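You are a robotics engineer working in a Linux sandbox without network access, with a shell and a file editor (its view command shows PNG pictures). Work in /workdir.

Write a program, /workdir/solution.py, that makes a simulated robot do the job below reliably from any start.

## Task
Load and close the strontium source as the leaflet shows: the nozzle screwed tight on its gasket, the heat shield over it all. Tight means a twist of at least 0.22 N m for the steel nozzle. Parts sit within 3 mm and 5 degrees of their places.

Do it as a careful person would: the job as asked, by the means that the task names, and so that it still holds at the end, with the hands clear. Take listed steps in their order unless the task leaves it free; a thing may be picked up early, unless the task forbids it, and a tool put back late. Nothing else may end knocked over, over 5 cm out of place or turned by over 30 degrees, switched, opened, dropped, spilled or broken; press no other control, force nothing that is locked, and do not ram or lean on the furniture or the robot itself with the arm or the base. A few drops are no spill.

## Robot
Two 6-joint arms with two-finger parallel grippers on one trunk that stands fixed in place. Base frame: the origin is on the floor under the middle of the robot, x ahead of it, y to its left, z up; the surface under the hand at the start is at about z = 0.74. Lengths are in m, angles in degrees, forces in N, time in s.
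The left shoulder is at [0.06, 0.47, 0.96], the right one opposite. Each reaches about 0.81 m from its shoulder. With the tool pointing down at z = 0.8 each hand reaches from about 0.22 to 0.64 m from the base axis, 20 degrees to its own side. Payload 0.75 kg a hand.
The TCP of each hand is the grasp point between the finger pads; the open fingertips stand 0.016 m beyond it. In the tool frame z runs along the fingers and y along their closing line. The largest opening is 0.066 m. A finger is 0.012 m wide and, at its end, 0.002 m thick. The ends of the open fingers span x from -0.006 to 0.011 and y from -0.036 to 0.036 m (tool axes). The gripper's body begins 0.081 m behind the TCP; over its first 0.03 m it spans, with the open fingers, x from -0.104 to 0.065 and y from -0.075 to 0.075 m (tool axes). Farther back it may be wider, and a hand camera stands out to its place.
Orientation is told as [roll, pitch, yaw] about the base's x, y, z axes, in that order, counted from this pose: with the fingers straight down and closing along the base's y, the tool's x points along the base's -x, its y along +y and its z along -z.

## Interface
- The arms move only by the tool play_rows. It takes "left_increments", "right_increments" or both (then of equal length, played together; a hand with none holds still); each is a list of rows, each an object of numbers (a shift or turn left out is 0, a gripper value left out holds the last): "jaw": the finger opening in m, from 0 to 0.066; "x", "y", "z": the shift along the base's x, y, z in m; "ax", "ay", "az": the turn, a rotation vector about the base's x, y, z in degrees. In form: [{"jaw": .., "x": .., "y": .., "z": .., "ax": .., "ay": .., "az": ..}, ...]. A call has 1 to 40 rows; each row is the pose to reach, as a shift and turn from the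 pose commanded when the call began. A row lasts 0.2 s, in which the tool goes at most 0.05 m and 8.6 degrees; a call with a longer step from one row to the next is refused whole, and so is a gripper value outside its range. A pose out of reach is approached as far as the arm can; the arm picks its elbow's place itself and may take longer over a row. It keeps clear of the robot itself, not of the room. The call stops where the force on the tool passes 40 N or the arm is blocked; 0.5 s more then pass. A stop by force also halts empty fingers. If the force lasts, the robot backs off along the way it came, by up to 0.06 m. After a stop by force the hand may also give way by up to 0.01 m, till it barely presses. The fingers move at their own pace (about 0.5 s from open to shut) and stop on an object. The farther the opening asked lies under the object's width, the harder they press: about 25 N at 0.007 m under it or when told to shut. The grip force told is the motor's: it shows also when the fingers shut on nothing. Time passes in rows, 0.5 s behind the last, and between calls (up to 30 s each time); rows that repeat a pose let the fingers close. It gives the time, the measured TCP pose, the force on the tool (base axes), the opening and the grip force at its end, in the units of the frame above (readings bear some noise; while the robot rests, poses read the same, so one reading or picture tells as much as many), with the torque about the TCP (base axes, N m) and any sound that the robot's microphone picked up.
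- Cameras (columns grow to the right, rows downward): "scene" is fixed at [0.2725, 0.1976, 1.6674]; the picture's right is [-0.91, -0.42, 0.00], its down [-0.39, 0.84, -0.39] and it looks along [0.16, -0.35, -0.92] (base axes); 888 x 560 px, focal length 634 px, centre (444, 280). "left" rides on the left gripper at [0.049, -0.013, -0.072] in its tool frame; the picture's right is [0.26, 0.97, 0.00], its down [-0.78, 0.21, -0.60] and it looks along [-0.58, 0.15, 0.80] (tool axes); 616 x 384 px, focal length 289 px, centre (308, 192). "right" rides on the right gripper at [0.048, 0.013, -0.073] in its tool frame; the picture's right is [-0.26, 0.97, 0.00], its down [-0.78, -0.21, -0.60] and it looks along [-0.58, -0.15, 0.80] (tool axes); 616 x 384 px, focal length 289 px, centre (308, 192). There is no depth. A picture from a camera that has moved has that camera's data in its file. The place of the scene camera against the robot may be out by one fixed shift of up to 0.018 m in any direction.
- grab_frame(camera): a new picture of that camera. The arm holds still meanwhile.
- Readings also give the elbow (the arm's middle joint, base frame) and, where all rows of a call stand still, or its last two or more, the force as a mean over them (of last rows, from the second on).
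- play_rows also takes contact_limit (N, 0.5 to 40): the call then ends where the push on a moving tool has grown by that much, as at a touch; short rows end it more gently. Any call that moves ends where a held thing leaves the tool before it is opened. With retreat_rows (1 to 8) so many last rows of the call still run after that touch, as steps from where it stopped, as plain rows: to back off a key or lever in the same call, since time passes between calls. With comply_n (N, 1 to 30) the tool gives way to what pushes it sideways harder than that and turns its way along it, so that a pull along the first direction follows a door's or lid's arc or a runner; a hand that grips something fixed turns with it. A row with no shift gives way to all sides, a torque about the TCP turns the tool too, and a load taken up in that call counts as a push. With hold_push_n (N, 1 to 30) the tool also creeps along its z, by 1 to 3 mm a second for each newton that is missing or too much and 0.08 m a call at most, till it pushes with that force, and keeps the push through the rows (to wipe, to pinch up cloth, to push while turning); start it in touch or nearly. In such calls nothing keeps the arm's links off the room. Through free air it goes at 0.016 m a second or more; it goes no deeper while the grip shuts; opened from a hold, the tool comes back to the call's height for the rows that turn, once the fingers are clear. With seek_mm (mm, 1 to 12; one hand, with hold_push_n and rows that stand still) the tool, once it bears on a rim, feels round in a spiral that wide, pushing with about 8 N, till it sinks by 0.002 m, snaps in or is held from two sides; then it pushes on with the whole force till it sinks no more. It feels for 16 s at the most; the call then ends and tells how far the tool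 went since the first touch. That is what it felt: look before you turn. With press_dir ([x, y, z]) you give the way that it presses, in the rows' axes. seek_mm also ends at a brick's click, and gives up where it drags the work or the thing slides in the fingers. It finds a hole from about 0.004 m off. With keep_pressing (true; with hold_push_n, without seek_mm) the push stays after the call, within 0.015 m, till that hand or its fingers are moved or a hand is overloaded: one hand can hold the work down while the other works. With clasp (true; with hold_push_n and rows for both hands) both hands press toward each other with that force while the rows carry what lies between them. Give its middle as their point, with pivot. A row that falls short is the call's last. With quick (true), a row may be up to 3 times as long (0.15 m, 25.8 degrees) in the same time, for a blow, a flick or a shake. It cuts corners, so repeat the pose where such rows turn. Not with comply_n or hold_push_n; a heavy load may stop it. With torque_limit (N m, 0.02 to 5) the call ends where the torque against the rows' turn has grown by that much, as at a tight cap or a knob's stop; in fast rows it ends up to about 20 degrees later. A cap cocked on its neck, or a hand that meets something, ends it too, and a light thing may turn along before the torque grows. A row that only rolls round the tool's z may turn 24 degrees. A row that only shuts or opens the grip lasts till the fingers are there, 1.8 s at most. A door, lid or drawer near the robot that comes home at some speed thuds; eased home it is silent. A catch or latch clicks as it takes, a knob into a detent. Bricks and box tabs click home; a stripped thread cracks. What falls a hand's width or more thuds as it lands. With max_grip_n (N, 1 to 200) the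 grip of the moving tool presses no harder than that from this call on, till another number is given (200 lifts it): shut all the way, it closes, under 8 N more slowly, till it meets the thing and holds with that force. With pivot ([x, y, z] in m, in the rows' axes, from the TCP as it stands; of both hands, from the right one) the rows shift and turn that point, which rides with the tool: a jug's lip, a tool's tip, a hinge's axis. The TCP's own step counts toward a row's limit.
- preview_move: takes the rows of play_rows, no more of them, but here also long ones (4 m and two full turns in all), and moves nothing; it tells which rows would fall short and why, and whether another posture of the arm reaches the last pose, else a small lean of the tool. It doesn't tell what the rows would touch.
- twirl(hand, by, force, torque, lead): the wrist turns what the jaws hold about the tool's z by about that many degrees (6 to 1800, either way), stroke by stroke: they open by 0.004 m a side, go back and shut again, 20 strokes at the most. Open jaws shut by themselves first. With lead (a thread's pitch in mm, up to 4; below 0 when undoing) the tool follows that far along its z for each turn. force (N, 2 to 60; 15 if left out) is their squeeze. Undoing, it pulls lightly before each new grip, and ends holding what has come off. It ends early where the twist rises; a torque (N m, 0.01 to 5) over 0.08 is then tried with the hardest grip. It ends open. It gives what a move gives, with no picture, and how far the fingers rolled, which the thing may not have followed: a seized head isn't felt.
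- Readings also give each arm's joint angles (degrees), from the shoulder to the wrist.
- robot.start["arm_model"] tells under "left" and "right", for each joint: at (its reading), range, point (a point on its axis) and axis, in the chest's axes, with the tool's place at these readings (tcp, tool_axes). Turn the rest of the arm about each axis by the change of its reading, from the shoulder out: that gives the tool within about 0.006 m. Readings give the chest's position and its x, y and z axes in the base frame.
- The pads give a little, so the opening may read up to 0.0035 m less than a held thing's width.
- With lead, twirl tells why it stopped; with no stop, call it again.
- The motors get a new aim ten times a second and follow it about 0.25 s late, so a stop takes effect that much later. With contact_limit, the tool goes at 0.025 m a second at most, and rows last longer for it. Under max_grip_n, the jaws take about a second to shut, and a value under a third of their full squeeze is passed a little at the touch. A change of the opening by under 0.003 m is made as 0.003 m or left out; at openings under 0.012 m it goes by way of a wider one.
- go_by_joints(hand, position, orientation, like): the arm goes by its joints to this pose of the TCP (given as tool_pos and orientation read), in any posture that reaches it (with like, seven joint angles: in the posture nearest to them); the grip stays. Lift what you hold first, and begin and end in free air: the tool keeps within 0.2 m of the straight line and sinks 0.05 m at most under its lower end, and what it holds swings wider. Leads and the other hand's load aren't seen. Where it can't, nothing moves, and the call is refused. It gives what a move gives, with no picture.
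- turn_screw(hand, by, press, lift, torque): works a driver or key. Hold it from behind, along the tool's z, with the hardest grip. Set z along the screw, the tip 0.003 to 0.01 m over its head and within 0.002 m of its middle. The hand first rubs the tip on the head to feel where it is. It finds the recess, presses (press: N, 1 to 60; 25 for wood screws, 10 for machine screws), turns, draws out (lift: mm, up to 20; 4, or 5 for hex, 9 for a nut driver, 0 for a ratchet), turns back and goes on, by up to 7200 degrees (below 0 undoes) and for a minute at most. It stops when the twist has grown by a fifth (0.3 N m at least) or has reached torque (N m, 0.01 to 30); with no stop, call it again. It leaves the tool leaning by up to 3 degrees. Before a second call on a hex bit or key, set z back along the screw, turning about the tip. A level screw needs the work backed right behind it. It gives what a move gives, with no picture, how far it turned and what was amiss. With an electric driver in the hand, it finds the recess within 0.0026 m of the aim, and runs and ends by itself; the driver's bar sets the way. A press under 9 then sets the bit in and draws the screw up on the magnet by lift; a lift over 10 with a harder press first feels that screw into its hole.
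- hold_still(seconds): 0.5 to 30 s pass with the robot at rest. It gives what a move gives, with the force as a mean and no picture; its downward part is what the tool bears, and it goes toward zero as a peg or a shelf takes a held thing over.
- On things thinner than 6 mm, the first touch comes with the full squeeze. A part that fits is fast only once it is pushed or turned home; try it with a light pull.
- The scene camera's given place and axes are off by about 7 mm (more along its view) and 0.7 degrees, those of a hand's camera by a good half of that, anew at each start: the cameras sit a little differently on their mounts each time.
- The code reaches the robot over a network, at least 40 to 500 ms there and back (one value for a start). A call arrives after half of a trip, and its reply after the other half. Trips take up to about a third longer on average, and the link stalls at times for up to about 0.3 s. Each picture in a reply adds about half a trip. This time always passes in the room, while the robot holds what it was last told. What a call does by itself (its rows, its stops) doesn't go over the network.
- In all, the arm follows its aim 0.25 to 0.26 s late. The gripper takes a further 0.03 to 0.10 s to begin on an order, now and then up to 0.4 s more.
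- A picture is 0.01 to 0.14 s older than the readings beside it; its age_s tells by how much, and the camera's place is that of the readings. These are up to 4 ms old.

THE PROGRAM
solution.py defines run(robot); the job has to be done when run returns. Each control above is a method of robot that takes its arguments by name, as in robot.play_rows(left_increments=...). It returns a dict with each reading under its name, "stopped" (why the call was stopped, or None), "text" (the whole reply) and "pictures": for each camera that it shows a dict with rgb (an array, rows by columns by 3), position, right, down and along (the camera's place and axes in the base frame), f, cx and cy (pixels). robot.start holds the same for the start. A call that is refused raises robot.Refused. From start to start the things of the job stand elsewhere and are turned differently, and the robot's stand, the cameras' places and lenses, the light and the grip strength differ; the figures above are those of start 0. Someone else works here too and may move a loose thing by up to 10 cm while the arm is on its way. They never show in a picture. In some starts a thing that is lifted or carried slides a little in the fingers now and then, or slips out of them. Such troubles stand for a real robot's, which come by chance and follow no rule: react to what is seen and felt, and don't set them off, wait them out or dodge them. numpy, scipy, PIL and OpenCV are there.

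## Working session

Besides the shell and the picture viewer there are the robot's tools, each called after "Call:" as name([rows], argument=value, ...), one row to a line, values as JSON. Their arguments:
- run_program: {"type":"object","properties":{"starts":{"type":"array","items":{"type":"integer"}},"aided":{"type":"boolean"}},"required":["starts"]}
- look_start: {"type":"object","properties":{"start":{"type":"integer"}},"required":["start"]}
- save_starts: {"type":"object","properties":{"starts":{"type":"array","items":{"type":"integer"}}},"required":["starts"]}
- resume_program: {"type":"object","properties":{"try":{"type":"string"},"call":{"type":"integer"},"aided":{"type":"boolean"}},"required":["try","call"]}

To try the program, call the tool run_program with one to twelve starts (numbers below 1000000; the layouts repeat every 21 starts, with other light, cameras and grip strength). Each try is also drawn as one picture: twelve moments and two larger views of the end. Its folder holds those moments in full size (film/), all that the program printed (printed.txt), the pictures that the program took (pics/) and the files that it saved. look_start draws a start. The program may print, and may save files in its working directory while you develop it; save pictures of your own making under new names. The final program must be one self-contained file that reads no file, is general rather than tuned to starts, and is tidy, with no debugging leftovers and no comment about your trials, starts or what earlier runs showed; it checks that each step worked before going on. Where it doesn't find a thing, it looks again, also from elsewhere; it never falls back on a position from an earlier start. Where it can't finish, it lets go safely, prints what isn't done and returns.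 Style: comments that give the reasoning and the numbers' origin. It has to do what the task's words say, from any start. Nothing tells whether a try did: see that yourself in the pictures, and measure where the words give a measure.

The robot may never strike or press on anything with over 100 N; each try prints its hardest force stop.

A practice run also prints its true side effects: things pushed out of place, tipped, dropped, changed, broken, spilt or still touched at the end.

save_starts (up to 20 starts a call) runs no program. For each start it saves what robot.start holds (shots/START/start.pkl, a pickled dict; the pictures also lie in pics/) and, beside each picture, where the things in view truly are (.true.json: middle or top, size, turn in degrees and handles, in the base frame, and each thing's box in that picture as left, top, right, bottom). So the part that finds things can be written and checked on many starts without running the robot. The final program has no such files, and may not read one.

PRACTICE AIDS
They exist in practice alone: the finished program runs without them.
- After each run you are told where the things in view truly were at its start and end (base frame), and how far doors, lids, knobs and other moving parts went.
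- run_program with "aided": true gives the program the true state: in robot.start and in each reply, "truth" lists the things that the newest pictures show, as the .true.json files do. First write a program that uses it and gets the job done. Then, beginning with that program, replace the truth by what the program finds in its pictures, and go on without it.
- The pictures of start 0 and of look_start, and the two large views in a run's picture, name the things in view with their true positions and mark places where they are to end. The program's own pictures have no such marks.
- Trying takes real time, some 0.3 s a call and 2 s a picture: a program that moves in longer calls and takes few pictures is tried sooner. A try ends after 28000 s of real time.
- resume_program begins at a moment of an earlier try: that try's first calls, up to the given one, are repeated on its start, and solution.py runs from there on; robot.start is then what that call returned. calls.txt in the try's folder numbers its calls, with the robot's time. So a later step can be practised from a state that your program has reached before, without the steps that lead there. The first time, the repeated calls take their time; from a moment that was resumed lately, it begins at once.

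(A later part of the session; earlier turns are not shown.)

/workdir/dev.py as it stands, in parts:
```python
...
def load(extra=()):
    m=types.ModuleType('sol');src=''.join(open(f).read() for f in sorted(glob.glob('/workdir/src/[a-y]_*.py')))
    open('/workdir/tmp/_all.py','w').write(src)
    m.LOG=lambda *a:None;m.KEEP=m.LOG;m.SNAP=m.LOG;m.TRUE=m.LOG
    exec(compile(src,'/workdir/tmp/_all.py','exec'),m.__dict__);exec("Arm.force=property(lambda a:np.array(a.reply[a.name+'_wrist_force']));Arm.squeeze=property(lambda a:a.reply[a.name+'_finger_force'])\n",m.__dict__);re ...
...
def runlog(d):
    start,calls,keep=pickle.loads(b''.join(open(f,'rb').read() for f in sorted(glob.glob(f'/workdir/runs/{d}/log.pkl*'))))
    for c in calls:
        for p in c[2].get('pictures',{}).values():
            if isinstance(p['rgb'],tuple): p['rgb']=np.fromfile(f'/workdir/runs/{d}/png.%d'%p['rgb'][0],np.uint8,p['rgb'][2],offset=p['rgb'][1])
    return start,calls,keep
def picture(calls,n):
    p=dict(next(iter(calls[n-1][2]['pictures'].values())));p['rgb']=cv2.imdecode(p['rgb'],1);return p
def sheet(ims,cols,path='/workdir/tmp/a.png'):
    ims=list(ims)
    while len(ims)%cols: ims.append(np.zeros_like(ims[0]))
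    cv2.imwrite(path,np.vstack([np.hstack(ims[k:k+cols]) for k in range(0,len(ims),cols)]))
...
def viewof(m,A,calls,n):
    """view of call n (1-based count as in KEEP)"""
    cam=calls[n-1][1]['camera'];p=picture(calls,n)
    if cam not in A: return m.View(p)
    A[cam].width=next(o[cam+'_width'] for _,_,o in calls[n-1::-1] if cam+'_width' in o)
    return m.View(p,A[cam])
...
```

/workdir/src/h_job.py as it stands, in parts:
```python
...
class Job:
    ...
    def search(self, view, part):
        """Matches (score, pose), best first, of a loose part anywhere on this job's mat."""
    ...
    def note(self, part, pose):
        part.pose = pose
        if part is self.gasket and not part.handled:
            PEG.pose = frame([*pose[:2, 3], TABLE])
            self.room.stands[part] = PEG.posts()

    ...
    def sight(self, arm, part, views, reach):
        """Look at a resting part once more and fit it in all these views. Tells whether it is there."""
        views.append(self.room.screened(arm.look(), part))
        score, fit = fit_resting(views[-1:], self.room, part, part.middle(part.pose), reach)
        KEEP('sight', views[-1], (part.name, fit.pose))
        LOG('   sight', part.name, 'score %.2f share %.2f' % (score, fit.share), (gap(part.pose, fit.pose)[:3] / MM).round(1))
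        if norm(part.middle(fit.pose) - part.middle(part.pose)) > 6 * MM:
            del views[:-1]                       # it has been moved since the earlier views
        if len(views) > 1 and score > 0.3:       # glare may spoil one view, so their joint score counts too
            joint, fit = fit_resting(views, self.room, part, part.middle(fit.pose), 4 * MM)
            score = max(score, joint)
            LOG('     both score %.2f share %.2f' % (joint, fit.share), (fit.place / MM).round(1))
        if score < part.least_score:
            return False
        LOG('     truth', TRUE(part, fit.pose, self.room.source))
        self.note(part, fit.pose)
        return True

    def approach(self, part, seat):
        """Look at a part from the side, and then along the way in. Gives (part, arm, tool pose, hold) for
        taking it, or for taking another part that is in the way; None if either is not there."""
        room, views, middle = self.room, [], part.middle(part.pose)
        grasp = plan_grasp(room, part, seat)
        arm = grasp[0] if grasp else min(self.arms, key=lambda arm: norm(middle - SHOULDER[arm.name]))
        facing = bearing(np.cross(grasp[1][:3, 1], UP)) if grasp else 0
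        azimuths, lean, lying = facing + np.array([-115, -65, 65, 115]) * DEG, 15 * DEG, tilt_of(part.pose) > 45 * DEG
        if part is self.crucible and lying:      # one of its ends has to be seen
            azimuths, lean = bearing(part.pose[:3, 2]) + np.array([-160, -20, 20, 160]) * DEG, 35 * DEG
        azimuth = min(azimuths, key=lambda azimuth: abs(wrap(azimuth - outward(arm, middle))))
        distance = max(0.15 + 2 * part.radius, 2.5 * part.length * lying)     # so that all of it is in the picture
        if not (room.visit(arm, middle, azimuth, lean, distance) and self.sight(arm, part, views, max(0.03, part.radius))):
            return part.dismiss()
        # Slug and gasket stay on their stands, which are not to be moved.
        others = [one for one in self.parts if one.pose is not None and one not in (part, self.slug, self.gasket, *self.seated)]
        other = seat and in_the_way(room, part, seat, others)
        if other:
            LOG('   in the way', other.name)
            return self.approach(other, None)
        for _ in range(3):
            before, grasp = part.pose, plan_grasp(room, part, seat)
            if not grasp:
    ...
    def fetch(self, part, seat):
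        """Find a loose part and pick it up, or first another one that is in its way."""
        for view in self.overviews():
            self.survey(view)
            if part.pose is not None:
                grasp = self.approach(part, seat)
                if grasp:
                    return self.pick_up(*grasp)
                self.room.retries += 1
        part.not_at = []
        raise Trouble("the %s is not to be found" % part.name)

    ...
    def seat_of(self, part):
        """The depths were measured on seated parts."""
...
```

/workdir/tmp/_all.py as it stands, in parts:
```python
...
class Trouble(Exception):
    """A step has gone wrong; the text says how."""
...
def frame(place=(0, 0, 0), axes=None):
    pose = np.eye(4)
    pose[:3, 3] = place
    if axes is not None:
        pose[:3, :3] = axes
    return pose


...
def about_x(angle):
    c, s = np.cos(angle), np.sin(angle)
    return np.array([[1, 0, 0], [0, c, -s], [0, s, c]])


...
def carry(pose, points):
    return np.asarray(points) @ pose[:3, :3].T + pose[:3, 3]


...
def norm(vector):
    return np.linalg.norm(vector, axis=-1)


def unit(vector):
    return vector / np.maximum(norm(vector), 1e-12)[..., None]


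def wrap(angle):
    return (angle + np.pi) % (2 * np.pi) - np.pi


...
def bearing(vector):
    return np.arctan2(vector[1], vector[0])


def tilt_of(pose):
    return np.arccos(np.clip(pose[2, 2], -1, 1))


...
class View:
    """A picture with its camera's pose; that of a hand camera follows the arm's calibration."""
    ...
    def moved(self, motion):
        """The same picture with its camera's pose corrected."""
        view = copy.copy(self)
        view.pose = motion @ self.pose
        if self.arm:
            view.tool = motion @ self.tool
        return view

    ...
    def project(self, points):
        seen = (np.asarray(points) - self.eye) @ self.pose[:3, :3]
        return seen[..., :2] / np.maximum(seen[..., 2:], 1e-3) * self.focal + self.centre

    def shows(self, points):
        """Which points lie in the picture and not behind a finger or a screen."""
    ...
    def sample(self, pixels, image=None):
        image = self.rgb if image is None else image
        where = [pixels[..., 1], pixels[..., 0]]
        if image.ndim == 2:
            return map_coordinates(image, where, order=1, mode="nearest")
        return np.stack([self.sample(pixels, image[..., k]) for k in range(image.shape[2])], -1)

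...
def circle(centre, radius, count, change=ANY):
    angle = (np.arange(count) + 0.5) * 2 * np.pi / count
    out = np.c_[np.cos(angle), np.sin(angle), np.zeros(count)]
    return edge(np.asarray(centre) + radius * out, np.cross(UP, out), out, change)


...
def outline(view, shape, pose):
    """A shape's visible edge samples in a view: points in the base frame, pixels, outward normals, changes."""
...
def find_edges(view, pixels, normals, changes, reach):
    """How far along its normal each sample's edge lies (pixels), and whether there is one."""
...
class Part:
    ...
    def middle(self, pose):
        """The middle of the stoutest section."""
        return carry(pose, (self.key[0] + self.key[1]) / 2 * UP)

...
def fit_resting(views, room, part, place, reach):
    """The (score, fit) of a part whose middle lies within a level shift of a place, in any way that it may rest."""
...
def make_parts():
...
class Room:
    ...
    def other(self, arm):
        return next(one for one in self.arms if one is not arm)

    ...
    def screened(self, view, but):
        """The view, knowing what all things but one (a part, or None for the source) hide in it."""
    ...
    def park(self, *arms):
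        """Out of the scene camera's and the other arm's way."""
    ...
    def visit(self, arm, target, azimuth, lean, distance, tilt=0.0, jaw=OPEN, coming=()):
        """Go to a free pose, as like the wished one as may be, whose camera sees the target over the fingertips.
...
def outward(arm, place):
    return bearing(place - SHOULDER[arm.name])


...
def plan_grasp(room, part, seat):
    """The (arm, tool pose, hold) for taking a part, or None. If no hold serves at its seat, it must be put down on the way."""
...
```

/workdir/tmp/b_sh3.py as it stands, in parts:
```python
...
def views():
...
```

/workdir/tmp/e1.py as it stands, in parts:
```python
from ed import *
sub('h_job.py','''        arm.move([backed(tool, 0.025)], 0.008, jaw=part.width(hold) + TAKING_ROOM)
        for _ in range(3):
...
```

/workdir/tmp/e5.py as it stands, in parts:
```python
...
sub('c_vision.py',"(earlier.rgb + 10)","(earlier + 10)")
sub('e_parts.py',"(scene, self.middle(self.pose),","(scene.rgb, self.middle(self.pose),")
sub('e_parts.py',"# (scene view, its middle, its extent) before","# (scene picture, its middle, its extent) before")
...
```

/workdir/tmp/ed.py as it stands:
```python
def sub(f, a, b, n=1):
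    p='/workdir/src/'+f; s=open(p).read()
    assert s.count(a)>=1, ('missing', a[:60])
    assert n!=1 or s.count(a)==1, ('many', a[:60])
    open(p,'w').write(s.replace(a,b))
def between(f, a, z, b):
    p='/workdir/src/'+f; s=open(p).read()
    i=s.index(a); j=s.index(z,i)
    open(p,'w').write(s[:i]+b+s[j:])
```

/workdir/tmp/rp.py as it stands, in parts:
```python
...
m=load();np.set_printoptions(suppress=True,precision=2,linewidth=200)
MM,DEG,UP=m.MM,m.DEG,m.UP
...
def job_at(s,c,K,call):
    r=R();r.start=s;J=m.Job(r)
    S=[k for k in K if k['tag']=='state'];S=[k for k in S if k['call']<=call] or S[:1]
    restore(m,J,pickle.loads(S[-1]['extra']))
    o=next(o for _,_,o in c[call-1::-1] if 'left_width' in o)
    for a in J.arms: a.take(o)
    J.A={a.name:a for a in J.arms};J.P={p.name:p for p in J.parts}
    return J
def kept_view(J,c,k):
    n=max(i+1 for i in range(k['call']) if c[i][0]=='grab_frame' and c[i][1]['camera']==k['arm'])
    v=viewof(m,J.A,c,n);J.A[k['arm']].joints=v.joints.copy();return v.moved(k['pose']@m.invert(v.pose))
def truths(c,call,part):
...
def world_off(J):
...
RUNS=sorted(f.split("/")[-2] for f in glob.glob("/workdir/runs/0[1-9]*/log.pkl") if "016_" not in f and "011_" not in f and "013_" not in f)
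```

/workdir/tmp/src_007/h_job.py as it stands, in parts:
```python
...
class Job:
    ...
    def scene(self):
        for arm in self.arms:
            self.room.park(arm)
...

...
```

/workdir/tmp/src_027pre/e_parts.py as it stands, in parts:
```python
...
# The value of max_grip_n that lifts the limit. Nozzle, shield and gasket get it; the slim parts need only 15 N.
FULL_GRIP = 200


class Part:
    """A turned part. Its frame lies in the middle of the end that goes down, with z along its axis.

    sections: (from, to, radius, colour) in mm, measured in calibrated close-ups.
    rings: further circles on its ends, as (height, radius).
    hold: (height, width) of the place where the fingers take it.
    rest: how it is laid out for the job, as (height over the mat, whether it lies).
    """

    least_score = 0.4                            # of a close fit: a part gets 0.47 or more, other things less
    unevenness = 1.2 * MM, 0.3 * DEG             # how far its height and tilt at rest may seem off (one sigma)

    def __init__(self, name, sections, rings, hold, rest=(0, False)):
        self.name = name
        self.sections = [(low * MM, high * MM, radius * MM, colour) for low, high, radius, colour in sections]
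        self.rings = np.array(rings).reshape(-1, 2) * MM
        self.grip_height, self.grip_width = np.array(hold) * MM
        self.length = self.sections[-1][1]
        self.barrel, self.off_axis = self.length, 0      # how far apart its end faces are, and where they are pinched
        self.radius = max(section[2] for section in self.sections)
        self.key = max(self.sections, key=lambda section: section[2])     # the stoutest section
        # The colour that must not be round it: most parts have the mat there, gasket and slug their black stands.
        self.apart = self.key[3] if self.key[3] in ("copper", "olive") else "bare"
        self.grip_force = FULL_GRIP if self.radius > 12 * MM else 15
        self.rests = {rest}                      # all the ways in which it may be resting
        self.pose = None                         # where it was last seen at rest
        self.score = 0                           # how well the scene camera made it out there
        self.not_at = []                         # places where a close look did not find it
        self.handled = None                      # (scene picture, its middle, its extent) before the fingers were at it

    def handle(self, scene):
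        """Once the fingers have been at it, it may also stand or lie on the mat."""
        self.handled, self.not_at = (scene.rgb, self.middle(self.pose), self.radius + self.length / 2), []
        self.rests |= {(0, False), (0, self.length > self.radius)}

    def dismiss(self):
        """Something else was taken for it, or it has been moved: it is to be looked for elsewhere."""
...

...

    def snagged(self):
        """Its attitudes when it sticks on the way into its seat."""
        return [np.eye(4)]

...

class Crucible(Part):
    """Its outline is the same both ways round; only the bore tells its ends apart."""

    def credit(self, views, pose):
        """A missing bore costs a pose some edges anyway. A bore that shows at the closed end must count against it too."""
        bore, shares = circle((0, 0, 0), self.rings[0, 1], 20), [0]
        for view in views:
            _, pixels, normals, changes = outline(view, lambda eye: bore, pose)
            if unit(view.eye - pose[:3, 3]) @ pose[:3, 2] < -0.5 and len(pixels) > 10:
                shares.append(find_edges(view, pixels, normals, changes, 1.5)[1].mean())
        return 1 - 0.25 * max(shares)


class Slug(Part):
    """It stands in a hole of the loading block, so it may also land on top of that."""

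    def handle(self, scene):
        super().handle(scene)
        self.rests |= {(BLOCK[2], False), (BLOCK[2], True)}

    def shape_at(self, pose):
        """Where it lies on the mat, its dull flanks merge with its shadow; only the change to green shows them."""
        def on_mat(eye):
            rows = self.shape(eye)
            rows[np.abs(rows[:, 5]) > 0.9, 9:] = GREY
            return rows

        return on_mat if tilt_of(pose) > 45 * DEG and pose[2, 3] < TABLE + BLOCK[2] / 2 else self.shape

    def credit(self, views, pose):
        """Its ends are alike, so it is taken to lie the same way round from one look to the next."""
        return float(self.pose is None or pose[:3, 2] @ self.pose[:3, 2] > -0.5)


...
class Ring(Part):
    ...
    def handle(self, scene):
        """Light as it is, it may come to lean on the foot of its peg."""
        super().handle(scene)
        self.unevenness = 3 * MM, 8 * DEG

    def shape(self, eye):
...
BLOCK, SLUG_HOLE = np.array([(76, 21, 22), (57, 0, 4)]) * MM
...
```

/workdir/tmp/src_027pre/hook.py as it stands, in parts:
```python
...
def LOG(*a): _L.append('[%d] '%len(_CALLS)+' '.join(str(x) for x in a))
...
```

View /workdir/tmp/a.png

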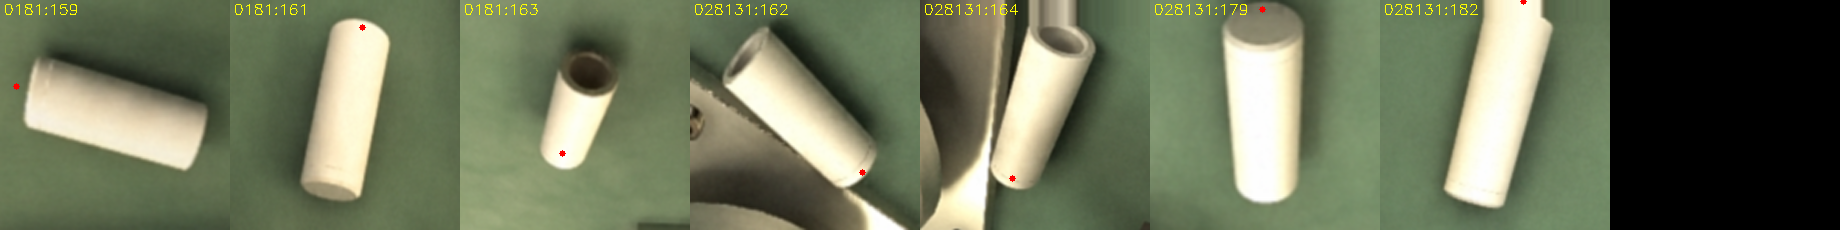

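```bash
cd /workdir/tmp; cat > cru2.py <<'E'
from rp import *
import os
rows=[]
for run in sorted(os.path.basename(os.path.dirname(f)) for f in glob.glob('/workdir/runs/02[2-9]*/log.pkl'))+['018_start1']:
    try: s,c,K=runlog(run)
    except Exception as e: print(run,e);continue
    for k in K:
        if k['tag'] in('sight','seated') and k['extra'][0]=='crucible':
            try: J=job_at(s,c,K,k['call']);p=J.crucible;v=kept_view(J,c,k)
            except Exception as e: print(run,'err',e);continue
            P=k['extra'][1]
            ctr=v.project(m.carry(P,p.length/2*UP));x0,y0=np.clip((ctr-110).astype(int),0,[396,164])
            rows.append((run,k['call'],k['tag'],v.rgb[y0:y0+220,x0:x0+220].astype(np.float16),v.centre-[x0,y0],v.pose,v.focal,P))
pickle.dump(rows,open('cru.pkl','wb'));print(len(rows))
E
time python3 cru2.py
cat > cru3.py <<'E'
from rp import *
rows=pickle.load(open('cru.pkl','rb'));p=m.make_parts()[2];out=[]
for run,call,tag,rgb,ctr,pose,f,P in rows:
    v=m.View.__new__(m.View);v.rgb=rgb.astype(np.float32);v.centre=ctr;v.pose=pose;v.focal=f;v.size=np.array([220,220]);v.arm=None;v.screens=[]
    up=(v.eye-p.middle(P))@P[:3,2]>0;h=p.length*up;face=abs(m.unit(v.eye-m.carry(P,h*UP))@P[:3,2])
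    g=np.log(v.rgb.mean(-1)+4);pts=lambda r,n=24:m.carry(P,m.circle(h*UP,r*MM,n)[:,:3])
    if not v.shows(pts(9)).all(): continue
    ring=lambda r:v.sample(v.project(pts(r)),g)
    rim=np.median(ring(7.5));inner=np.r_[ring(2),ring(3.5),ring(4.8)]
    b=m.circle(h*UP,6.1*MM,24);_,px,nr,ch=m.outline(v,lambda e:b,P);sh=m.find_edges(v,px,nr,ch,1.5)[1].mean()
    out.append((np.percentile(abs(inner-rim),85),run,call,tag,'face %.2f'%face,'rim-inner %.2f'%(rim-np.median(inner)),'share %.2f'%sh,'rim level %d'%np.exp(rim),'tilt %d'%(m.tilt_of(P)/DEG)))
for o in sorted(out)[:32]: print('%.3f'%o[0],*o[1:])
print(len(out))
E
python3 cru3.py
```

```text
280
0.014 024_start206 139 seated face 0.45 rim-inner -0.00 share 0.00 rim level 102 tilt 0
0.031 028_start131 221 seated face 0.39 rim-inner -0.03 share 0.17 rim level 250 tilt 0
0.043 028_start131 179 sight face 0.53 rim-inner -0.01 share 0.67 rim level 128 tilt 89
0.048 028_start131 221 seated face 0.05 rim-inner 0.01 share 1.00 rim level 229 tilt 0
0.051 023_start102 134 seated face 0.42 rim-inner -0.00 share 0.21 rim level 109 tilt 0
0.055 018_start1 161 sight face 0.28 rim-inner -0.03 share 0.54 rim level 139 tilt 89
0.058 026_start131 154 seated face 0.46 rim-inner -0.03 share 0.33 rim level 90 tilt 0
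0.065 023_start89 144 seated face 0.44 rim-inner 0.01 share 0.42 rim level 110 tilt 0
0.080 028_start131 153 seated face 0.46 rim-inner -0.03 share 0.29 rim level 89 tilt 0
0.092 023_start89 144 seated face 0.46 rim-inner -0.02 share 0.58 rim level 101 tilt 0
0.167 023_start102 134 seated face 0.28 rim-inner -0.02 share 0.50 rim level 67 tilt 0
0.217 025_start115 160 seated face 0.42 rim-inner -0.10 share 0.71 rim level 162 tilt 0
0.231 018_start1 159 sight face 0.07 rim-inner -0.16 share 0.96 rim level 184 tilt 89
0.237 028_start131 182 sight face 0.10 rim-inner -0.20 share 0.54 rim level 198 tilt 89
0.309 024_start205 185 seated face 0.19 rim-inner 0.22 share 0.96 rim level 234 tilt 0
0.310 024_start207 174 seated face 0.18 rim-inner 0.11 share 0.96 rim level 171 tilt 0
0.318 023_start102 185 seated face 0.20 rim-inner 0.17 share 0.96 rim level 235 tilt 0
0.322 018_start1 202 seated face 0.35 rim-inner 0.27 share 0.96 rim level 255 tilt 0
0.343 025_start119 191 seated face 0.19 rim-inner 0.24 share 0.96 rim level 225 tilt 0
0.382 026_start119 219 seated face 0.20 rim-inner 0.23 share 0.92 rim level 242 tilt 0
0.443 024_start206 139 seated face 0.43 rim-inner -0.31 share 0.67 rim level 88 tilt 0
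0.468 025_start116 283 seated face 0.39 rim-inner 0.41 share 1.00 rim level 254 tilt 0
0.500 023_start86 205 seated face 0.36 rim-inner 0.40 share 1.00 rim level 256 tilt 0
0.502 024_start209 176 seated face 0.38 rim-inner 0.40 share 1.00 rim level 244 tilt 0
0.508 028_start131 162 sight face 0.25 rim-inner 0.14 share 1.00 rim level 140 tilt 90
0.513 025_start115 160 seated face 0.28 rim-inner -0.07 share 0.46 rim level 83 tilt 0
0.538 028_start128 210 seated face 0.36 rim-inner 0.40 share 0.83 rim level 255 tilt 0
0.541 023_start89 192 seated face 0.20 rim-inner 0.28 share 1.00 rim level 239 tilt 0
0.551 023_start97 181 seated face 0.37 rim-inner 0.46 share 0.88 rim level 250 tilt 0
0.558 025_start118 168 seated face 0.37 rim-inner 0.39 share 0.75 rim level 224 tilt 0
0.566 028_start130 194 seated face 0.36 rim-inner 0.45 share 0.92 rim level 248 tilt 0
0.573 018_start1 154 seated face 0.43 rim-inner -0.48 share 0.71 rim level 87 tilt 0
279
real	0m10.620s
user	0m6.721s
sys	0m3.422s
```

```bash
cd /workdir/tmp; cat > v129.py <<'E'
from rp import *
s,c,K=runlog('028_start129');ims=[]
for n in range(52,175):
    if c[n-1][0]=='grab_frame' and n in (63,65,102,104,106,108,147,148,149,151,155,157,60,59):
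        p=picture(c,n);im=p['rgb'][...,::-1].copy();v=m.View(p);q=v.project([.5,.045,.75]);print(n,c[n-1][1],q)
        w=150 if c[n-1][1]['camera']=='scene' else 260
        z=cv2.resize(cv2.getRectSubPix(im,(w,w),tuple(map(float,np.clip(q,w/2,v.size-w/2)))),(400,400),interpolation=cv2.INTER_CUBIC);cv2.putText(z,str(n),(3,14),0,.5,(0,255,255));ims.append(z)
        print([ (t['centre'],t['tilt']) for t in c[n-1][2].get('truth',[]) if 'heater' in t['name']])
sheet(ims,4)
E
python3 v129.py
```

```text
59 {'camera': 'left'} [541.75  -2.32]
[([0.508, 0.054, 0.746], 86), ([0.49, 0.061, 0.764], 0)]
60 {'camera': 'right'} [278.73  90.03]
[([0.508, 0.054, 0.746], 86), ([0.49, 0.061, 0.764], 0)]
63 {'camera': 'scene'} [374.18 278.96]
[([0.508, 0.054, 0.746], 86), ([0.49, 0.061, 0.764], 0)]
65 {'camera': 'left'} [271.31  74.51]
[([0.508, 0.054, 0.746], 86), ([0.49, 0.061, 0.764], 0)]
102 {'camera': 'scene'} [374.18 278.96]
[([0.508, 0.054, 0.746], 86), ([0.49, 0.061, 0.764], 0)]
104 {'camera': 'left'} [292.1  104.12]
[([0.508, 0.054, 0.746], 86), ([0.49, 0.061, 0.764], 0)]
106 {'camera': 'left'} [332.5   95.34]
[([0.508, 0.054, 0.746], 86), ([0.49, 0.061, 0.764], 0)]
108 {'camera': 'left'} [291.7  130.68]
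[([0.508, 0.054, 0.746], 86), ([0.49, 0.061, 0.764], 0)]
147 {'camera': 'scene'} [374.18 278.96]
[([0.475, -0.062, 0.806], 0), ([0.498, 0.04, 0.75], 74)]
148 {'camera': 'scene'} [374.18 278.96]
[([0.475, -0.062, 0.806], 0), ([0.498, 0.04, 0.75], 74)]
149 {'camera': 'scene'} [374.18 278.96]
[([0.475, -0.062, 0.806], 0), ([0.498, 0.04, 0.75], 74)]
151 {'camera': 'left'} [155.14 182.93]
[([0.475, -0.062, 0.806], 0), ([0.498, 0.04, 0.75], 74)]
157 {'camera': 'left'} [321.27 146.85]
[([0.475, -0.062, 0.806], 0), ([0.498, 0.04, 0.75], 74)]
```

View /workdir/tmp/a.png

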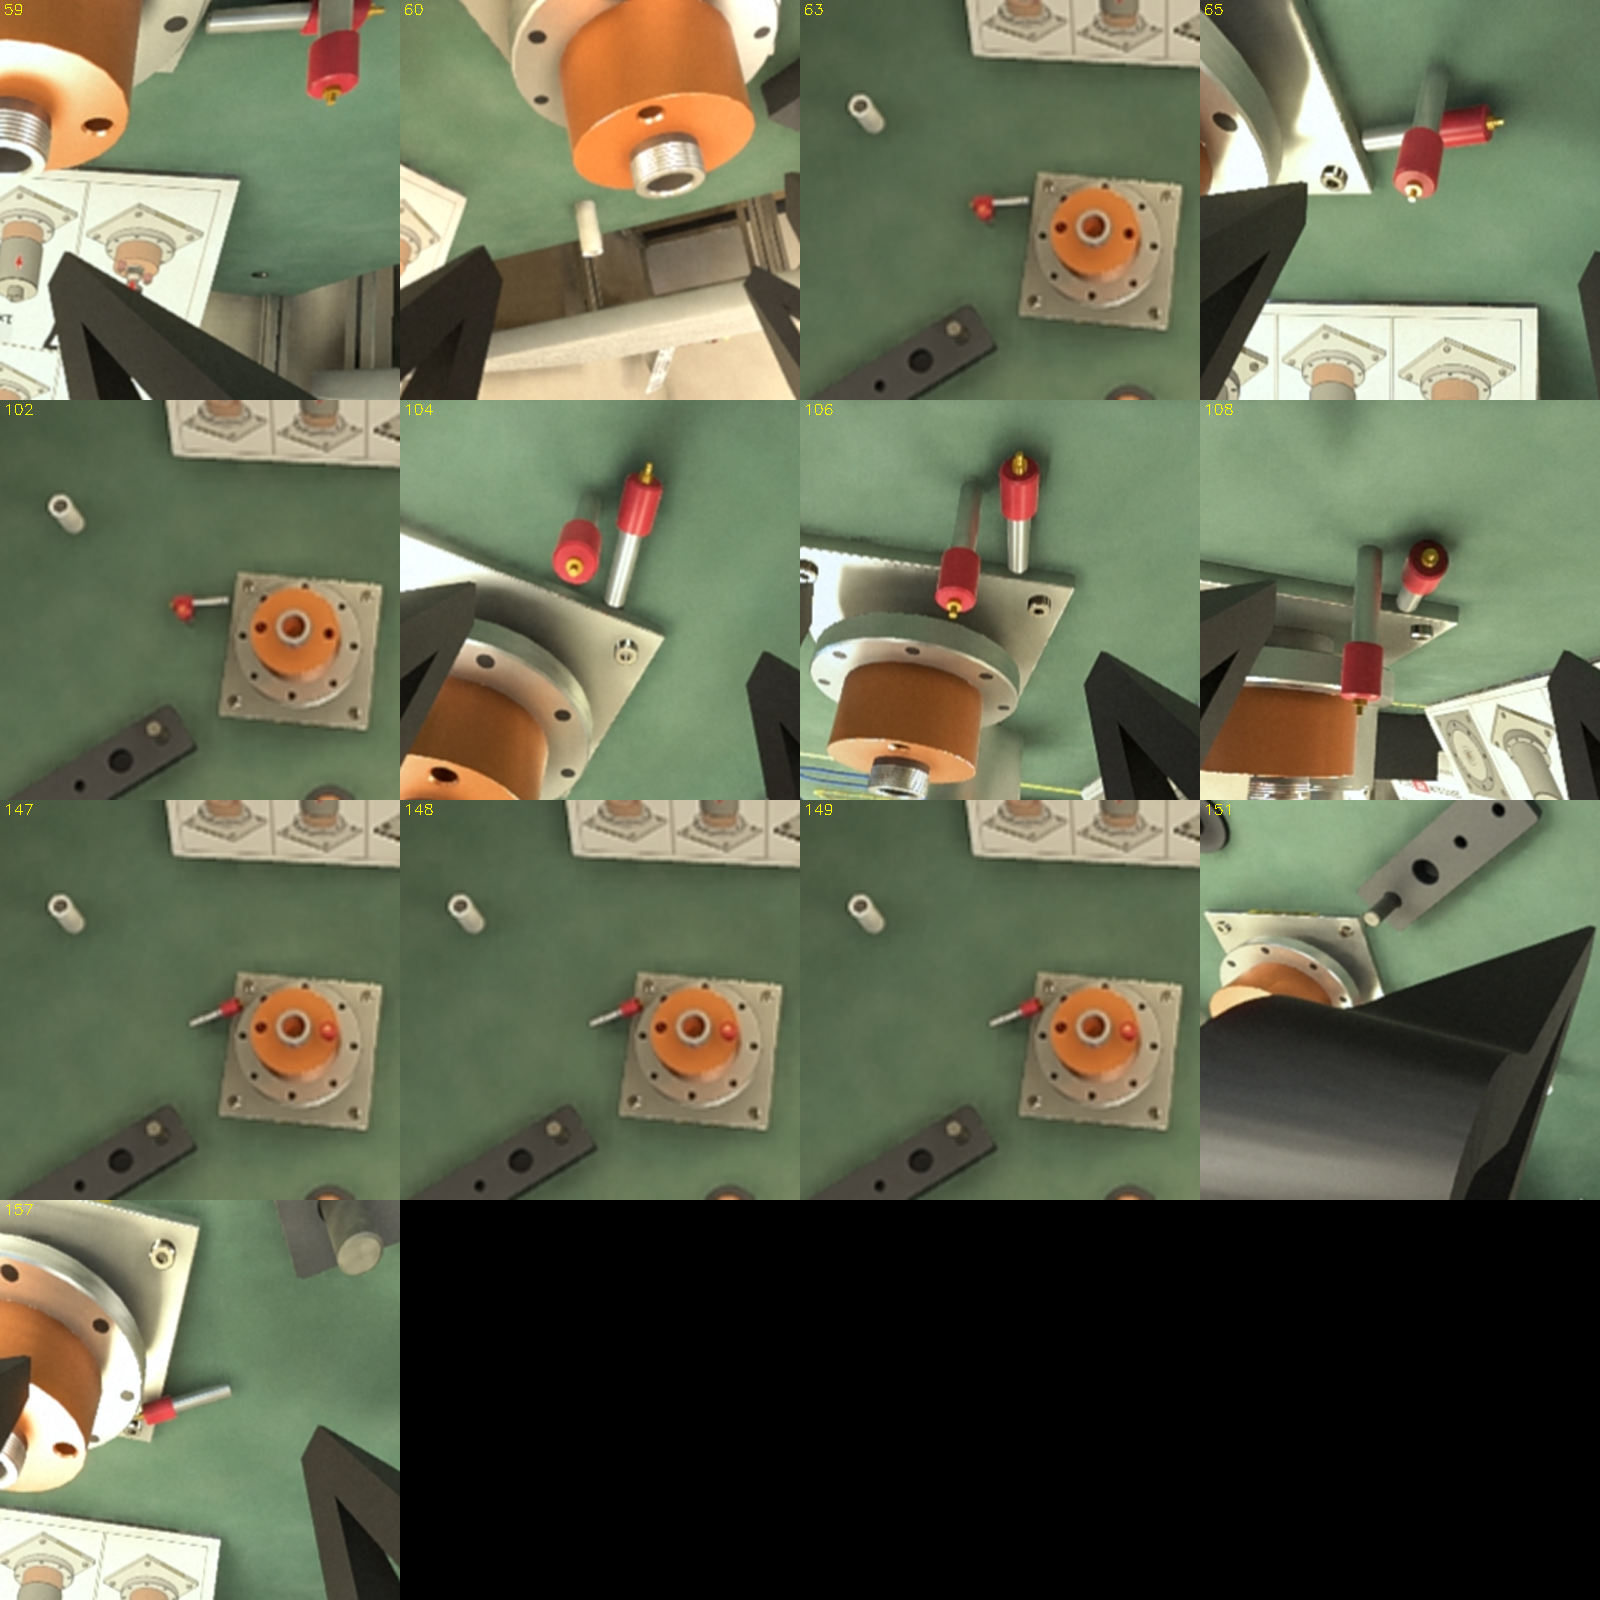

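```bash
cd /workdir/tmp; cat > e2.py <<'E'
from ed import *
between('e_parts.py','class Crucible(Part):','class Slug(Part):','''class Crucible(Part):
    """Its outline is the same both ways round; only the bore tells its ends apart."""

    mouth = UP                                   # the way that its open end points, or None while that is not known

    def right_way(self, view, pose):
        upper = (view.eye - self.middle(pose)) @ pose[:3, 2] > 0
        rim, *inside = (carry(pose, circle(upper * self.length * UP, radius * MM, 24)[:, :3]) for radius in (7.5, 4.8, 3.5, 2))
        if self.mouth is None and abs(unit(view.eye - rim.mean(0)) @ pose[:3, 2]) > 0.4 and view.shows(rim).all():
            rim, inside = (np.log(view.sample(view.project(points)).mean(-1) + 4) for points in (rim, np.vstack(inside)))
            # On this log scale the bore differs from the rim by 0.3 or more, the closed end's middle by about 0.05.
            is_open = np.percentile(np.abs(inside - np.median(rim)), 85) > 0.17
            self.mouth = pose[:3, 2] * (1 if is_open == upper else -1)
        return pose if self.mouth is None or self.mouth @ pose[:3, 2] > 0 else pose @ frame(self.length * UP, about_x(np.pi))


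''')
sub('e_parts.py','''    def snagged(self):
        """Its attitudes when it sticks''','''    def right_way(self, view, pose):
        """Its fitted pose, turned end for end if the view shows that it is so."""
        return pose

    def snagged(self):
        """Its attitudes when it sticks''')
sub('h_job.py','''        self.note(part, fit.pose)
        return True
''','''        self.note(part, part.right_way(views[-1], fit.pose))
        return True

    def find_mouth(self, views):
        """Look at the crucible's ends, the easiest first, until one shows which is open. Tells whether one did."""
        room, part, middle = self.room, self.crucible, self.crucible.middle(self.crucible.pose)
        ways = [(arm, bearing(end * part.pose[:3, 2])) for arm in self.arms for end in (-1, 1)]
        for arm, azimuth in sorted(ways, key=lambda way: abs(wrap(way[1] - outward(way[0], middle)))):
            if part.mouth is None:
                room.park(room.other(arm))
                if room.visit(arm, middle, azimuth, 40 * DEG, 0.17):
                    self.sight(arm, part, views, 0.02)
        LOG('   mouth', part.mouth)
        return part.mouth is not None
''')
sub('h_job.py','''        azimuths, lean, lying = facing + np.array([-115, -65, 65, 115]) * DEG, 15 * DEG, tilt_of(part.pose) > 45 * DEG
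        if part is self.crucible and lying:      # one of its ends has to be seen
            azimuths, lean = bearing(part.pose[:3, 2]) + np.array([-160, -20, 20, 160]) * DEG, 35 * DEG
        azimuth = min(azimuths, key=lambda azimuth: abs(wrap(azimuth - outward(arm, middle))))
        distance = max(0.15 + 2 * part.radius, 2.5 * part.length * lying)     # so that all of it is in the picture
        if not (room.visit(arm, middle, azimuth, lean, distance) and self.sight(arm, part, views, max(0.03, part.radius))):
            return part.dismiss()
''','''        azimuth = min(facing + np.array([-115, -65, 65, 115]) * DEG, key=lambda azimuth: abs(wrap(azimuth - outward(arm, middle))))
        # From this far all of it is in the picture.
        distance = max(0.15 + 2 * part.radius, 2.5 * part.length * (tilt_of(part.pose) > 45 * DEG))
        if part is self.crucible and len(part.rests) > 1:
            part.mouth = None
        if not (room.visit(arm, middle, azimuth, 15 * DEG, distance) and self.sight(arm, part, views, max(0.03, part.radius))
                and (part is not self.crucible or self.find_mouth(views))):
            return part.dismiss()
''')
E
python3 e2.py; cat b_slug.py
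```

```text
from rp import *
cases=[]
for run in [r for r in RUNS if r[:3]>='023']:
    if 'tilt 90' not in ''.join(l for l in open(f'/workdir/runs/{run}/log.txt') if 'survey slug' in l): continue
    s,c,K=runlog(run)
    for k in K:
        if k['tag']!='sight' or k['extra'][0]!='slug': continue
        J=job_at(s,c,K,k['call']);p=J.slug;T=truths(c,k['call'],p);P=k['extra'][1]
        if not T or T[0]['tilt']<45: 
            if not p.handled or run[:3]=='024': continue
        if not p.handled or run[:3]=='024': continue
        off=world_off(J);t=T[0] if T else None
        pos=t is not None and m.norm(np.array(t['centre'])-off-p.middle(P))<.03
        if pos and t['tilt']<45: continue
        if not pos and len([x for x in cases if x[0]==run and not x[4]])>11: continue
        if pos and t['centre'][2]>.755: continue
        for q in J.parts:
            if q not in J.seated: q.pose=None
        v=kept_view(J,c,k)
        cases.append((run,k['call'],J,J.room.screened(v,p),pos and (np.array(t['centre'])-off,t['yaw']+90),P))
print(len(cases))
base=m.Part.shape
def variant(ch):
    def shape(self,eye):
        rows=base(self,eye)
        if ch is not None: rows[np.abs(rows[:,5])>.9,9:]=ch
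        return rows
    return shape
for name,ch in (('built in',None),):
    m.Slug.shape=variant(ch);P_,N_=[],[]
    for run,call,J,v,tr,P in cases:
        sc,f=m.fit_resting([v],J.room,J.slug,J.slug.middle(P),.03)
        if tr:
            a=abs((m.bearing(f.pose[:3,2])/DEG-tr[1]+90)%180-90) if m.tilt_of(f.pose)>1 else 90;d=J.slug.middle(f.pose)-tr[0]
            P_.append((sc,f.share,a,abs(d@m.level(tr[1]*DEG+np.pi/2))/MM,tr[0][2]))
        else: N_.append(sc);sc>.45 and print('   neg',run,call,'%.2f'%sc,f.place)
    P_=np.array(P_);print(name,len(P_),'score min',np.sort(P_[:,0])[:6],'med %.2f share %.2f'%tuple(np.median(P_[:,:2],0)),'ang',np.sort(P_[:,2])[-6:],'med %.1f'%np.median(P_[:,2]),'side',np.sort(P_[:,3])[-4:],'med %.1f'%np.median(P_[:,3]),'neg',len(N_),np.sort(N_)[-5:],'high',P_[P_[:,4]>.755,0],flush=True)
```

```bash
cd /workdir/tmp; cat > b_lean.py <<'E'
from rp import *
P_=[];N_=[]
for run in [r for r in RUNS if r[:3] in('025','026','028')]:
    s,c,K=runlog(run);nn=0
    for k in K:
        if k['tag']!='sight' or k['extra'][0] in('gasket','shield'): continue
        J=job_at(s,c,K,k['call']);p=J.P[k['extra'][0]];T=truths(c,k['call'],p);P=k['extra'][1]
        if not p.handled and not (run=='028_start129' and k['call']>150): continue
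        p.rests|={(0,True)};p.handled=p.handled or 1
        off=world_off(J);T=[t for t in T if m.norm(np.array(t['centre'])-off-p.middle(P))<.04 and 45<t['tilt']<135]
        if not T:
            nn+=1
            if nn>8 or [t for t in truths(c,k['call'],p) if m.norm(np.array(t['centre'])-off-p.middle(P))<.06]: continue
        elif abs(T[0]['tilt']-90)<6 and k['call']%3: continue
        for q in J.parts:
            if q not in J.seated: q.pose=None
        v=J.room.screened(kept_view(J,c,k),p);row=[]
        for un in ((1.2*MM,.3*DEG),(3*MM,8*DEG)):
            p.unevenness=un;sc,f=m.fit_resting([v],J.room,p,p.middle(P),.02)
            row+=[sc,m.tilt_of(f.pose)/DEG]+([*((m.carry(f.pose,p.length/2*UP)+off-T[0]['centre'])/MM)] if T else [])
        print('POS' if T else 'neg',run,k['call'],p.name,T and T[0]['tilt'],np.array(row),flush=True)
E
time python3 b_lean.py > b_lean.txt; grep POS b_lean.txt; grep neg b_lean.txt | awk '{print}' | sed 's/\[\] \[/ /; s/\]//' | awk '{n=NF; if ($(n-1)>0.33) print}'; grep -c neg b_lean.txt
```

```text
POS 025_start116 65 first heater 99 [ 0.54 90.02  1.82 -0.19 -0.92  0.58 86.84  1.08 -0.84 -0.56]
POS 025_start116 68 first heater 99 [ 0.4  89.98  5.19  7.53 -1.57  0.45 77.48  4.53  8.42 -4.93]
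POS 025_start116 85 first heater 99 [ 0.53 90.01  2.41 -0.18 -1.67  0.56 93.54  2.04 -0.38  0.14]
POS 025_start116 88 first heater 99 [ 0.38 89.98  1.07  5.97 -1.92  0.44 88.82  1.37  5.26 -1.15]
POS 025_start116 105 first heater 99 [ 0.53 90.    1.89  0.25 -1.38  0.55 87.88  1.54 -0.11 -1.38]
POS 025_start116 107 first heater 99 [ 0.53 89.99  2.05  0.08 -0.91  0.56 85.08  1.52 -0.68 -1.32]
POS 025_start119 267 slug 90 [ 0.67 90.01 -0.28 -1.9   0.69  0.65 93.32 -0.09 -1.28 -0.91]
POS 025_start119 297 slug 90 [ 0.58 90.01  0.79  0.16  0.76  0.58 92.77  1.09 -0.39  0.7 ]
POS 025_start119 351 slug 90 [ 0.68 90.13  0.89 -1.54 -0.25  0.68 89.61  1.   -1.68 -0.56]
POS 025_start120 216 slug 90 [ 0.54 89.91  0.23 -0.78  0.46  0.54 97.09  2.24  1.09  0.26]
POS 025_start121 195 slug 90 [ 0.53 90.04  2.1  -0.23 -0.13  0.54 94.11  3.12  0.5  -1.59]
POS 025_start121 201 slug 90 [ 0.62 90.01  3.04  0.7   0.7   0.6  91.11  3.24  0.37  0.2 ]
POS 025_start127 204 slug 90 [ 0.28 90.01 -1.63  2.51  0.51  0.28 94.33 -1.25  4.28  0.57]
POS 026_start119 249 slug 90 [ 0.57 90.07  0.8  -0.75  0.02  0.6  91.75  0.39 -0.72  0.47]
POS 026_start119 270 slug 90 [ 0.65 90.    0.75 -0.78  1.    0.66 89.08  0.83 -0.62  0.29]
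POS 026_start120 222 slug 90 [ 0.53 89.92  0.87 -1.37 -0.24  0.55 89.46  1.   -1.63 -0.91]
POS 026_start120 348 nozzle 90 [ 0.81 89.81  0.4   0.68  0.56  0.8  89.06  0.23  0.28  0.74]
POS 026_start127 192 slug 90 [ 0.64 90.01 -1.14  0.54  0.75  0.66 98.67  1.26 -0.45 -0.25]
POS 026_start127 552 nozzle 90 [ 0.78 90.04  2.81 -2.92  1.57  0.78 90.13  2.78 -2.94  1.71]
POS 026_start128 222 slug 90 [ 0.49 89.98 -0.55 -0.68  0.35  0.49 89.3  -0.37 -0.86 -0.42]
POS 026_start128 285 slug 90 [ 0.54 90.13 -0.37 -0.82  0.32  0.54 91.37 -1.17 -1.26  1.45]
POS 026_start128 309 slug 90 [ 0.48 90.01 -0.6  -1.02  0.08  0.52 87.69  0.5  -2.45 -2.21]
POS 026_start131 228 slug 90 [ 0.57 90.07  0.82 -0.57  0.34  0.58 89.68  0.84 -0.52  0.41]
POS 026_start132 378 nozzle 90 [ 0.82 90.08 -0.09  0.29  1.91  0.82 90.61 -0.17  0.24  2.01]
POS 026_start136 208 slug 78 [ 0.5  90.01  3.69 -1.46 -4.27  0.52 91.38  4.68 -1.07 -5.34]
POS 026_start136 210 slug 78 [ 0.49 90.01 -0.38 -5.55 -3.59  0.52 91.93  0.41 -1.47 -2.97]
POS 026_start136 212 slug 78 [ 0.53 90.01 -1.24 -6.5  -3.53  0.51 90.31 -1.2  -5.74 -2.56]
POS 028_start120 214 slug 99 [ 0.54 90.    1.85 -0.14 -2.94  0.56 94.61  1.45 -0.08 -2.42]
POS 028_start120 216 slug 99 [ 0.53 90.06  5.41 -6.6  -3.13  0.58 98.29  1.6  -1.19 -0.95]
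POS 028_start120 219 slug 99 [ 0.56 89.98 -0.33 -2.01 -2.42  0.53 88.47 -0.11 -1.84 -1.05]
POS 028_start120 222 slug 99 [ 0.54 89.97  4.32 -5.61 -1.78  0.54 96.31  2.14 -1.58 -2.23]
POS 028_start127 318 nozzle 90 [ 0.8  89.96  2.87  0.54  2.08  0.8  89.79  2.69  0.48  2.29]
POS 028_start127 321 nozzle 90 [ 0.79 90.05  4.2   2.13  3.43  0.79 90.15  4.21  2.08  3.6 ]
POS 028_start129 108 first heater 86 [ 0.64 89.95  0.14 -3.6   1.1   0.71 86.03 -0.33 -0.91  1.11]
POS 028_start131 162 crucible 90 [ 0.6  90.03  1.08 -0.13  0.75  0.59 91.03  1.03 -0.01  0.97]
POS 028_start131 249 slug 103 [ 0.3  89.99  4.78  0.15 -5.    0.31 85.67  4.06 -0.15 -4.16]
POS 028_start131 253 slug 103 [  0.37  89.97   3.59  -2.77  -4.77   0.45 104.5    2.41  -2.8   -2.16]
POS 028_start131 290 slug 103 [ 0.36 90.02  2.25 -6.06 -4.68  0.41 83.54  2.31  2.07 -5.7 ]
POS 028_start131 294 slug 103 [ 0.39 90.02  3.59 -1.38 -3.94  0.41 91.85  2.54 -1.44 -2.39]
POS 028_start131 296 slug 103 [ 0.43 90.05  2.73 -1.72 -4.39  0.45 87.43  1.57  3.84 -2.56]
neg 025_start119 248 slug   0.27 90.    0.37 80.4 
neg 025_start119 319 slug  0.31 0.03 0.34 2.55
neg 025_start119 331 slug  0.34 0.13 0.34 4.19
neg 026_start128 241 slug  0.54 0.02 0.55 3.1 
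neg 026_start128 305 slug  0.51 0.07 0.52 0.42
neg 028_start129 174 second heater  0.32 0.02 0.34 6.27
25
real	1m6.809s
user	1m6.093s
sys	0m0.819s
```

```bash
cd /workdir/tmp; cat > e3.py <<'E'
from ed import *
sub('e_parts.py','''        """Once the fingers have been at it, it may also stand or lie on the mat."""
        self.handled, self.not_at = (scene.rgb, self.middle(self.pose), self.radius + self.length / 2), []
        self.rests |= {(0, False), (0, self.length > self.radius)}
''','''        self.handled = (scene.rgb, self.middle(self.pose), self.radius + self.length / 2)
        self.unsettle()

    def unsettle(self):
        """Once the fingers have been at it, or it is missing, it may also stand or lie anywhere on the mat."""
        self.rests, self.not_at = self.rests | {(0, False), (0, self.length > self.radius)}, []
''')
sub('e_parts.py','''    def handle(self, scene):
        super().handle(scene)
        self.rests |= {(BLOCK[2], False), (BLOCK[2], True)}''','''    def unsettle(self):
        super().unsettle()
        self.rests |= {(BLOCK[2], False), (BLOCK[2], True)}''')
sub('e_parts.py','''        self.unevenness = 3 * MM, 8 * DEG
''','''        self.unevenness = LEANING
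''')
sub('e_parts.py','''FULL_GRIP = 200
''','''FULL_GRIP = 200
# How far the height and tilt of a part at rest may be off (one sigma): when it is level, and when it may lean on something.
LEVEL, LEANING = (1.2 * MM, 0.3 * DEG), (3 * MM, 8 * DEG)
''')
sub('e_parts.py','''    unevenness = 1.2 * MM, 0.3 * DEG             # how far its height and tilt at rest may seem off (one sigma)
''','')
sub('e_parts.py','''        self.pose = None                         # where it was last seen at rest
''','''        self.unevenness = LEVEL
        self.pose = None                         # where it was last seen at rest
''')
sub('h_job.py','''        part.not_at = []
        raise Trouble("the %s is not to be found"''','''        if len(part.rests) > 1:
            part.unevenness = LEANING
        part.unsettle()
        raise Trouble("the %s is not to be found"''')
E
python3 e3.py; grep -n "LEVEL\|def level" ../src/*.py; cat > t129.py <<'E'
from rp import *
s,c,K=runlog('028_start129');J=job_at(s,c,K,146);m.LOG=lambda *a:print(*a);p=J.heaters[1];p.unsettle();p.unevenness=m.LEANING
for n in range(147,165):
    if c[n-1][0]=='grab_frame' and n not in(148,149,157):
        cam=c[n-1][1]['camera'];v=m.View(picture(c,n)).moved(m.frame(J.scene_error)) if cam=='scene' else viewof(m,J.A,c,n)
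        print(n,cam,[('%.2f'%sc,(p.middle(P)/MM).round(),int(m.tilt_of(P)/DEG)) for sc,P in J.search(v,p)[:4]])
k=[k for k in K if k['tag']=='sight' and k['call']==157][0];v=J.room.screened(kept_view(J,c,k),p)
sc,f=m.fit_resting([v],J.room,p,np.array([.495,.035,.75]),.03);print(sc,f.share,m.carry(f.pose,p.length/2*UP)+world_off(J),m.tilt_of(f.pose)/DEG)
p.pose=f.pose;print(m.plan_grasp(J.room,p,J.seat_of(p)))
E
python3 t129.py
```

```text
../src/a_geom.py:96:def level(azimuth):
../src/e_parts.py:10:LEVEL, LEANING = (1.2 * MM, 0.3 * DEG), (3 * MM, 8 * DEG)
../src/e_parts.py:37:        self.unevenness = LEVEL
147 scene [('0.29', array([507.,  35., 746.]), 90), ('0.09', array([562., 168., 780.]), 0), ('0.07', array([497.,  27., 780.]), 0), ('0.00', array([478.,  49., 780.]), 0)]
151 left []
154 left [('0.34', array([ 396., -333.,  746.]), 90), ('0.31', array([427.,  28., 746.]), 90), ('0.30', array([423.,  30., 780.]), 0), ('0.29', array([429.,  30., 780.]), 0)]
160 right [('0.19', array([ 269., -341.,  746.]), 90), ('0.15', array([415., 132., 746.]), 90), ('0.05', array([511., -92., 780.]), 0), ('0.03', array([502., -98., 780.]), 0)]
163 right [('0.29', array([511.,  36., 746.]), 90), ('0.28', array([ 258., -339.,  746.]), 90), ('0.27', array([ 506., -336.,  746.]), 90), ('0.22', array([281., 281., 746.]), 90)]
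0.4269267379877233 0.5476190476190477 [0.5  0.04 0.75] 99.96850208314139
   plan second heater left 120
(<sol.Arm object at 0x7f22a85cb380>, array([[-0.64,  0.73,  0.24,  0.5 ],
       [ 0.69,  0.68, -0.25,  0.06],
       [-0.34,  0.01, -0.94,  0.76],
       [ 0.  ,  0.  ,  0.  ,  1.  ]]), array([[ 0.5 ,  0.  , -0.87,  0.01],
       [ 0.  ,  1.  ,  0.  ,  0.  ],
       [ 0.87,  0.  ,  0.5 ,  0.01],
       [ 0.  ,  0.  ,  0.  ,  1.  ]]))
```

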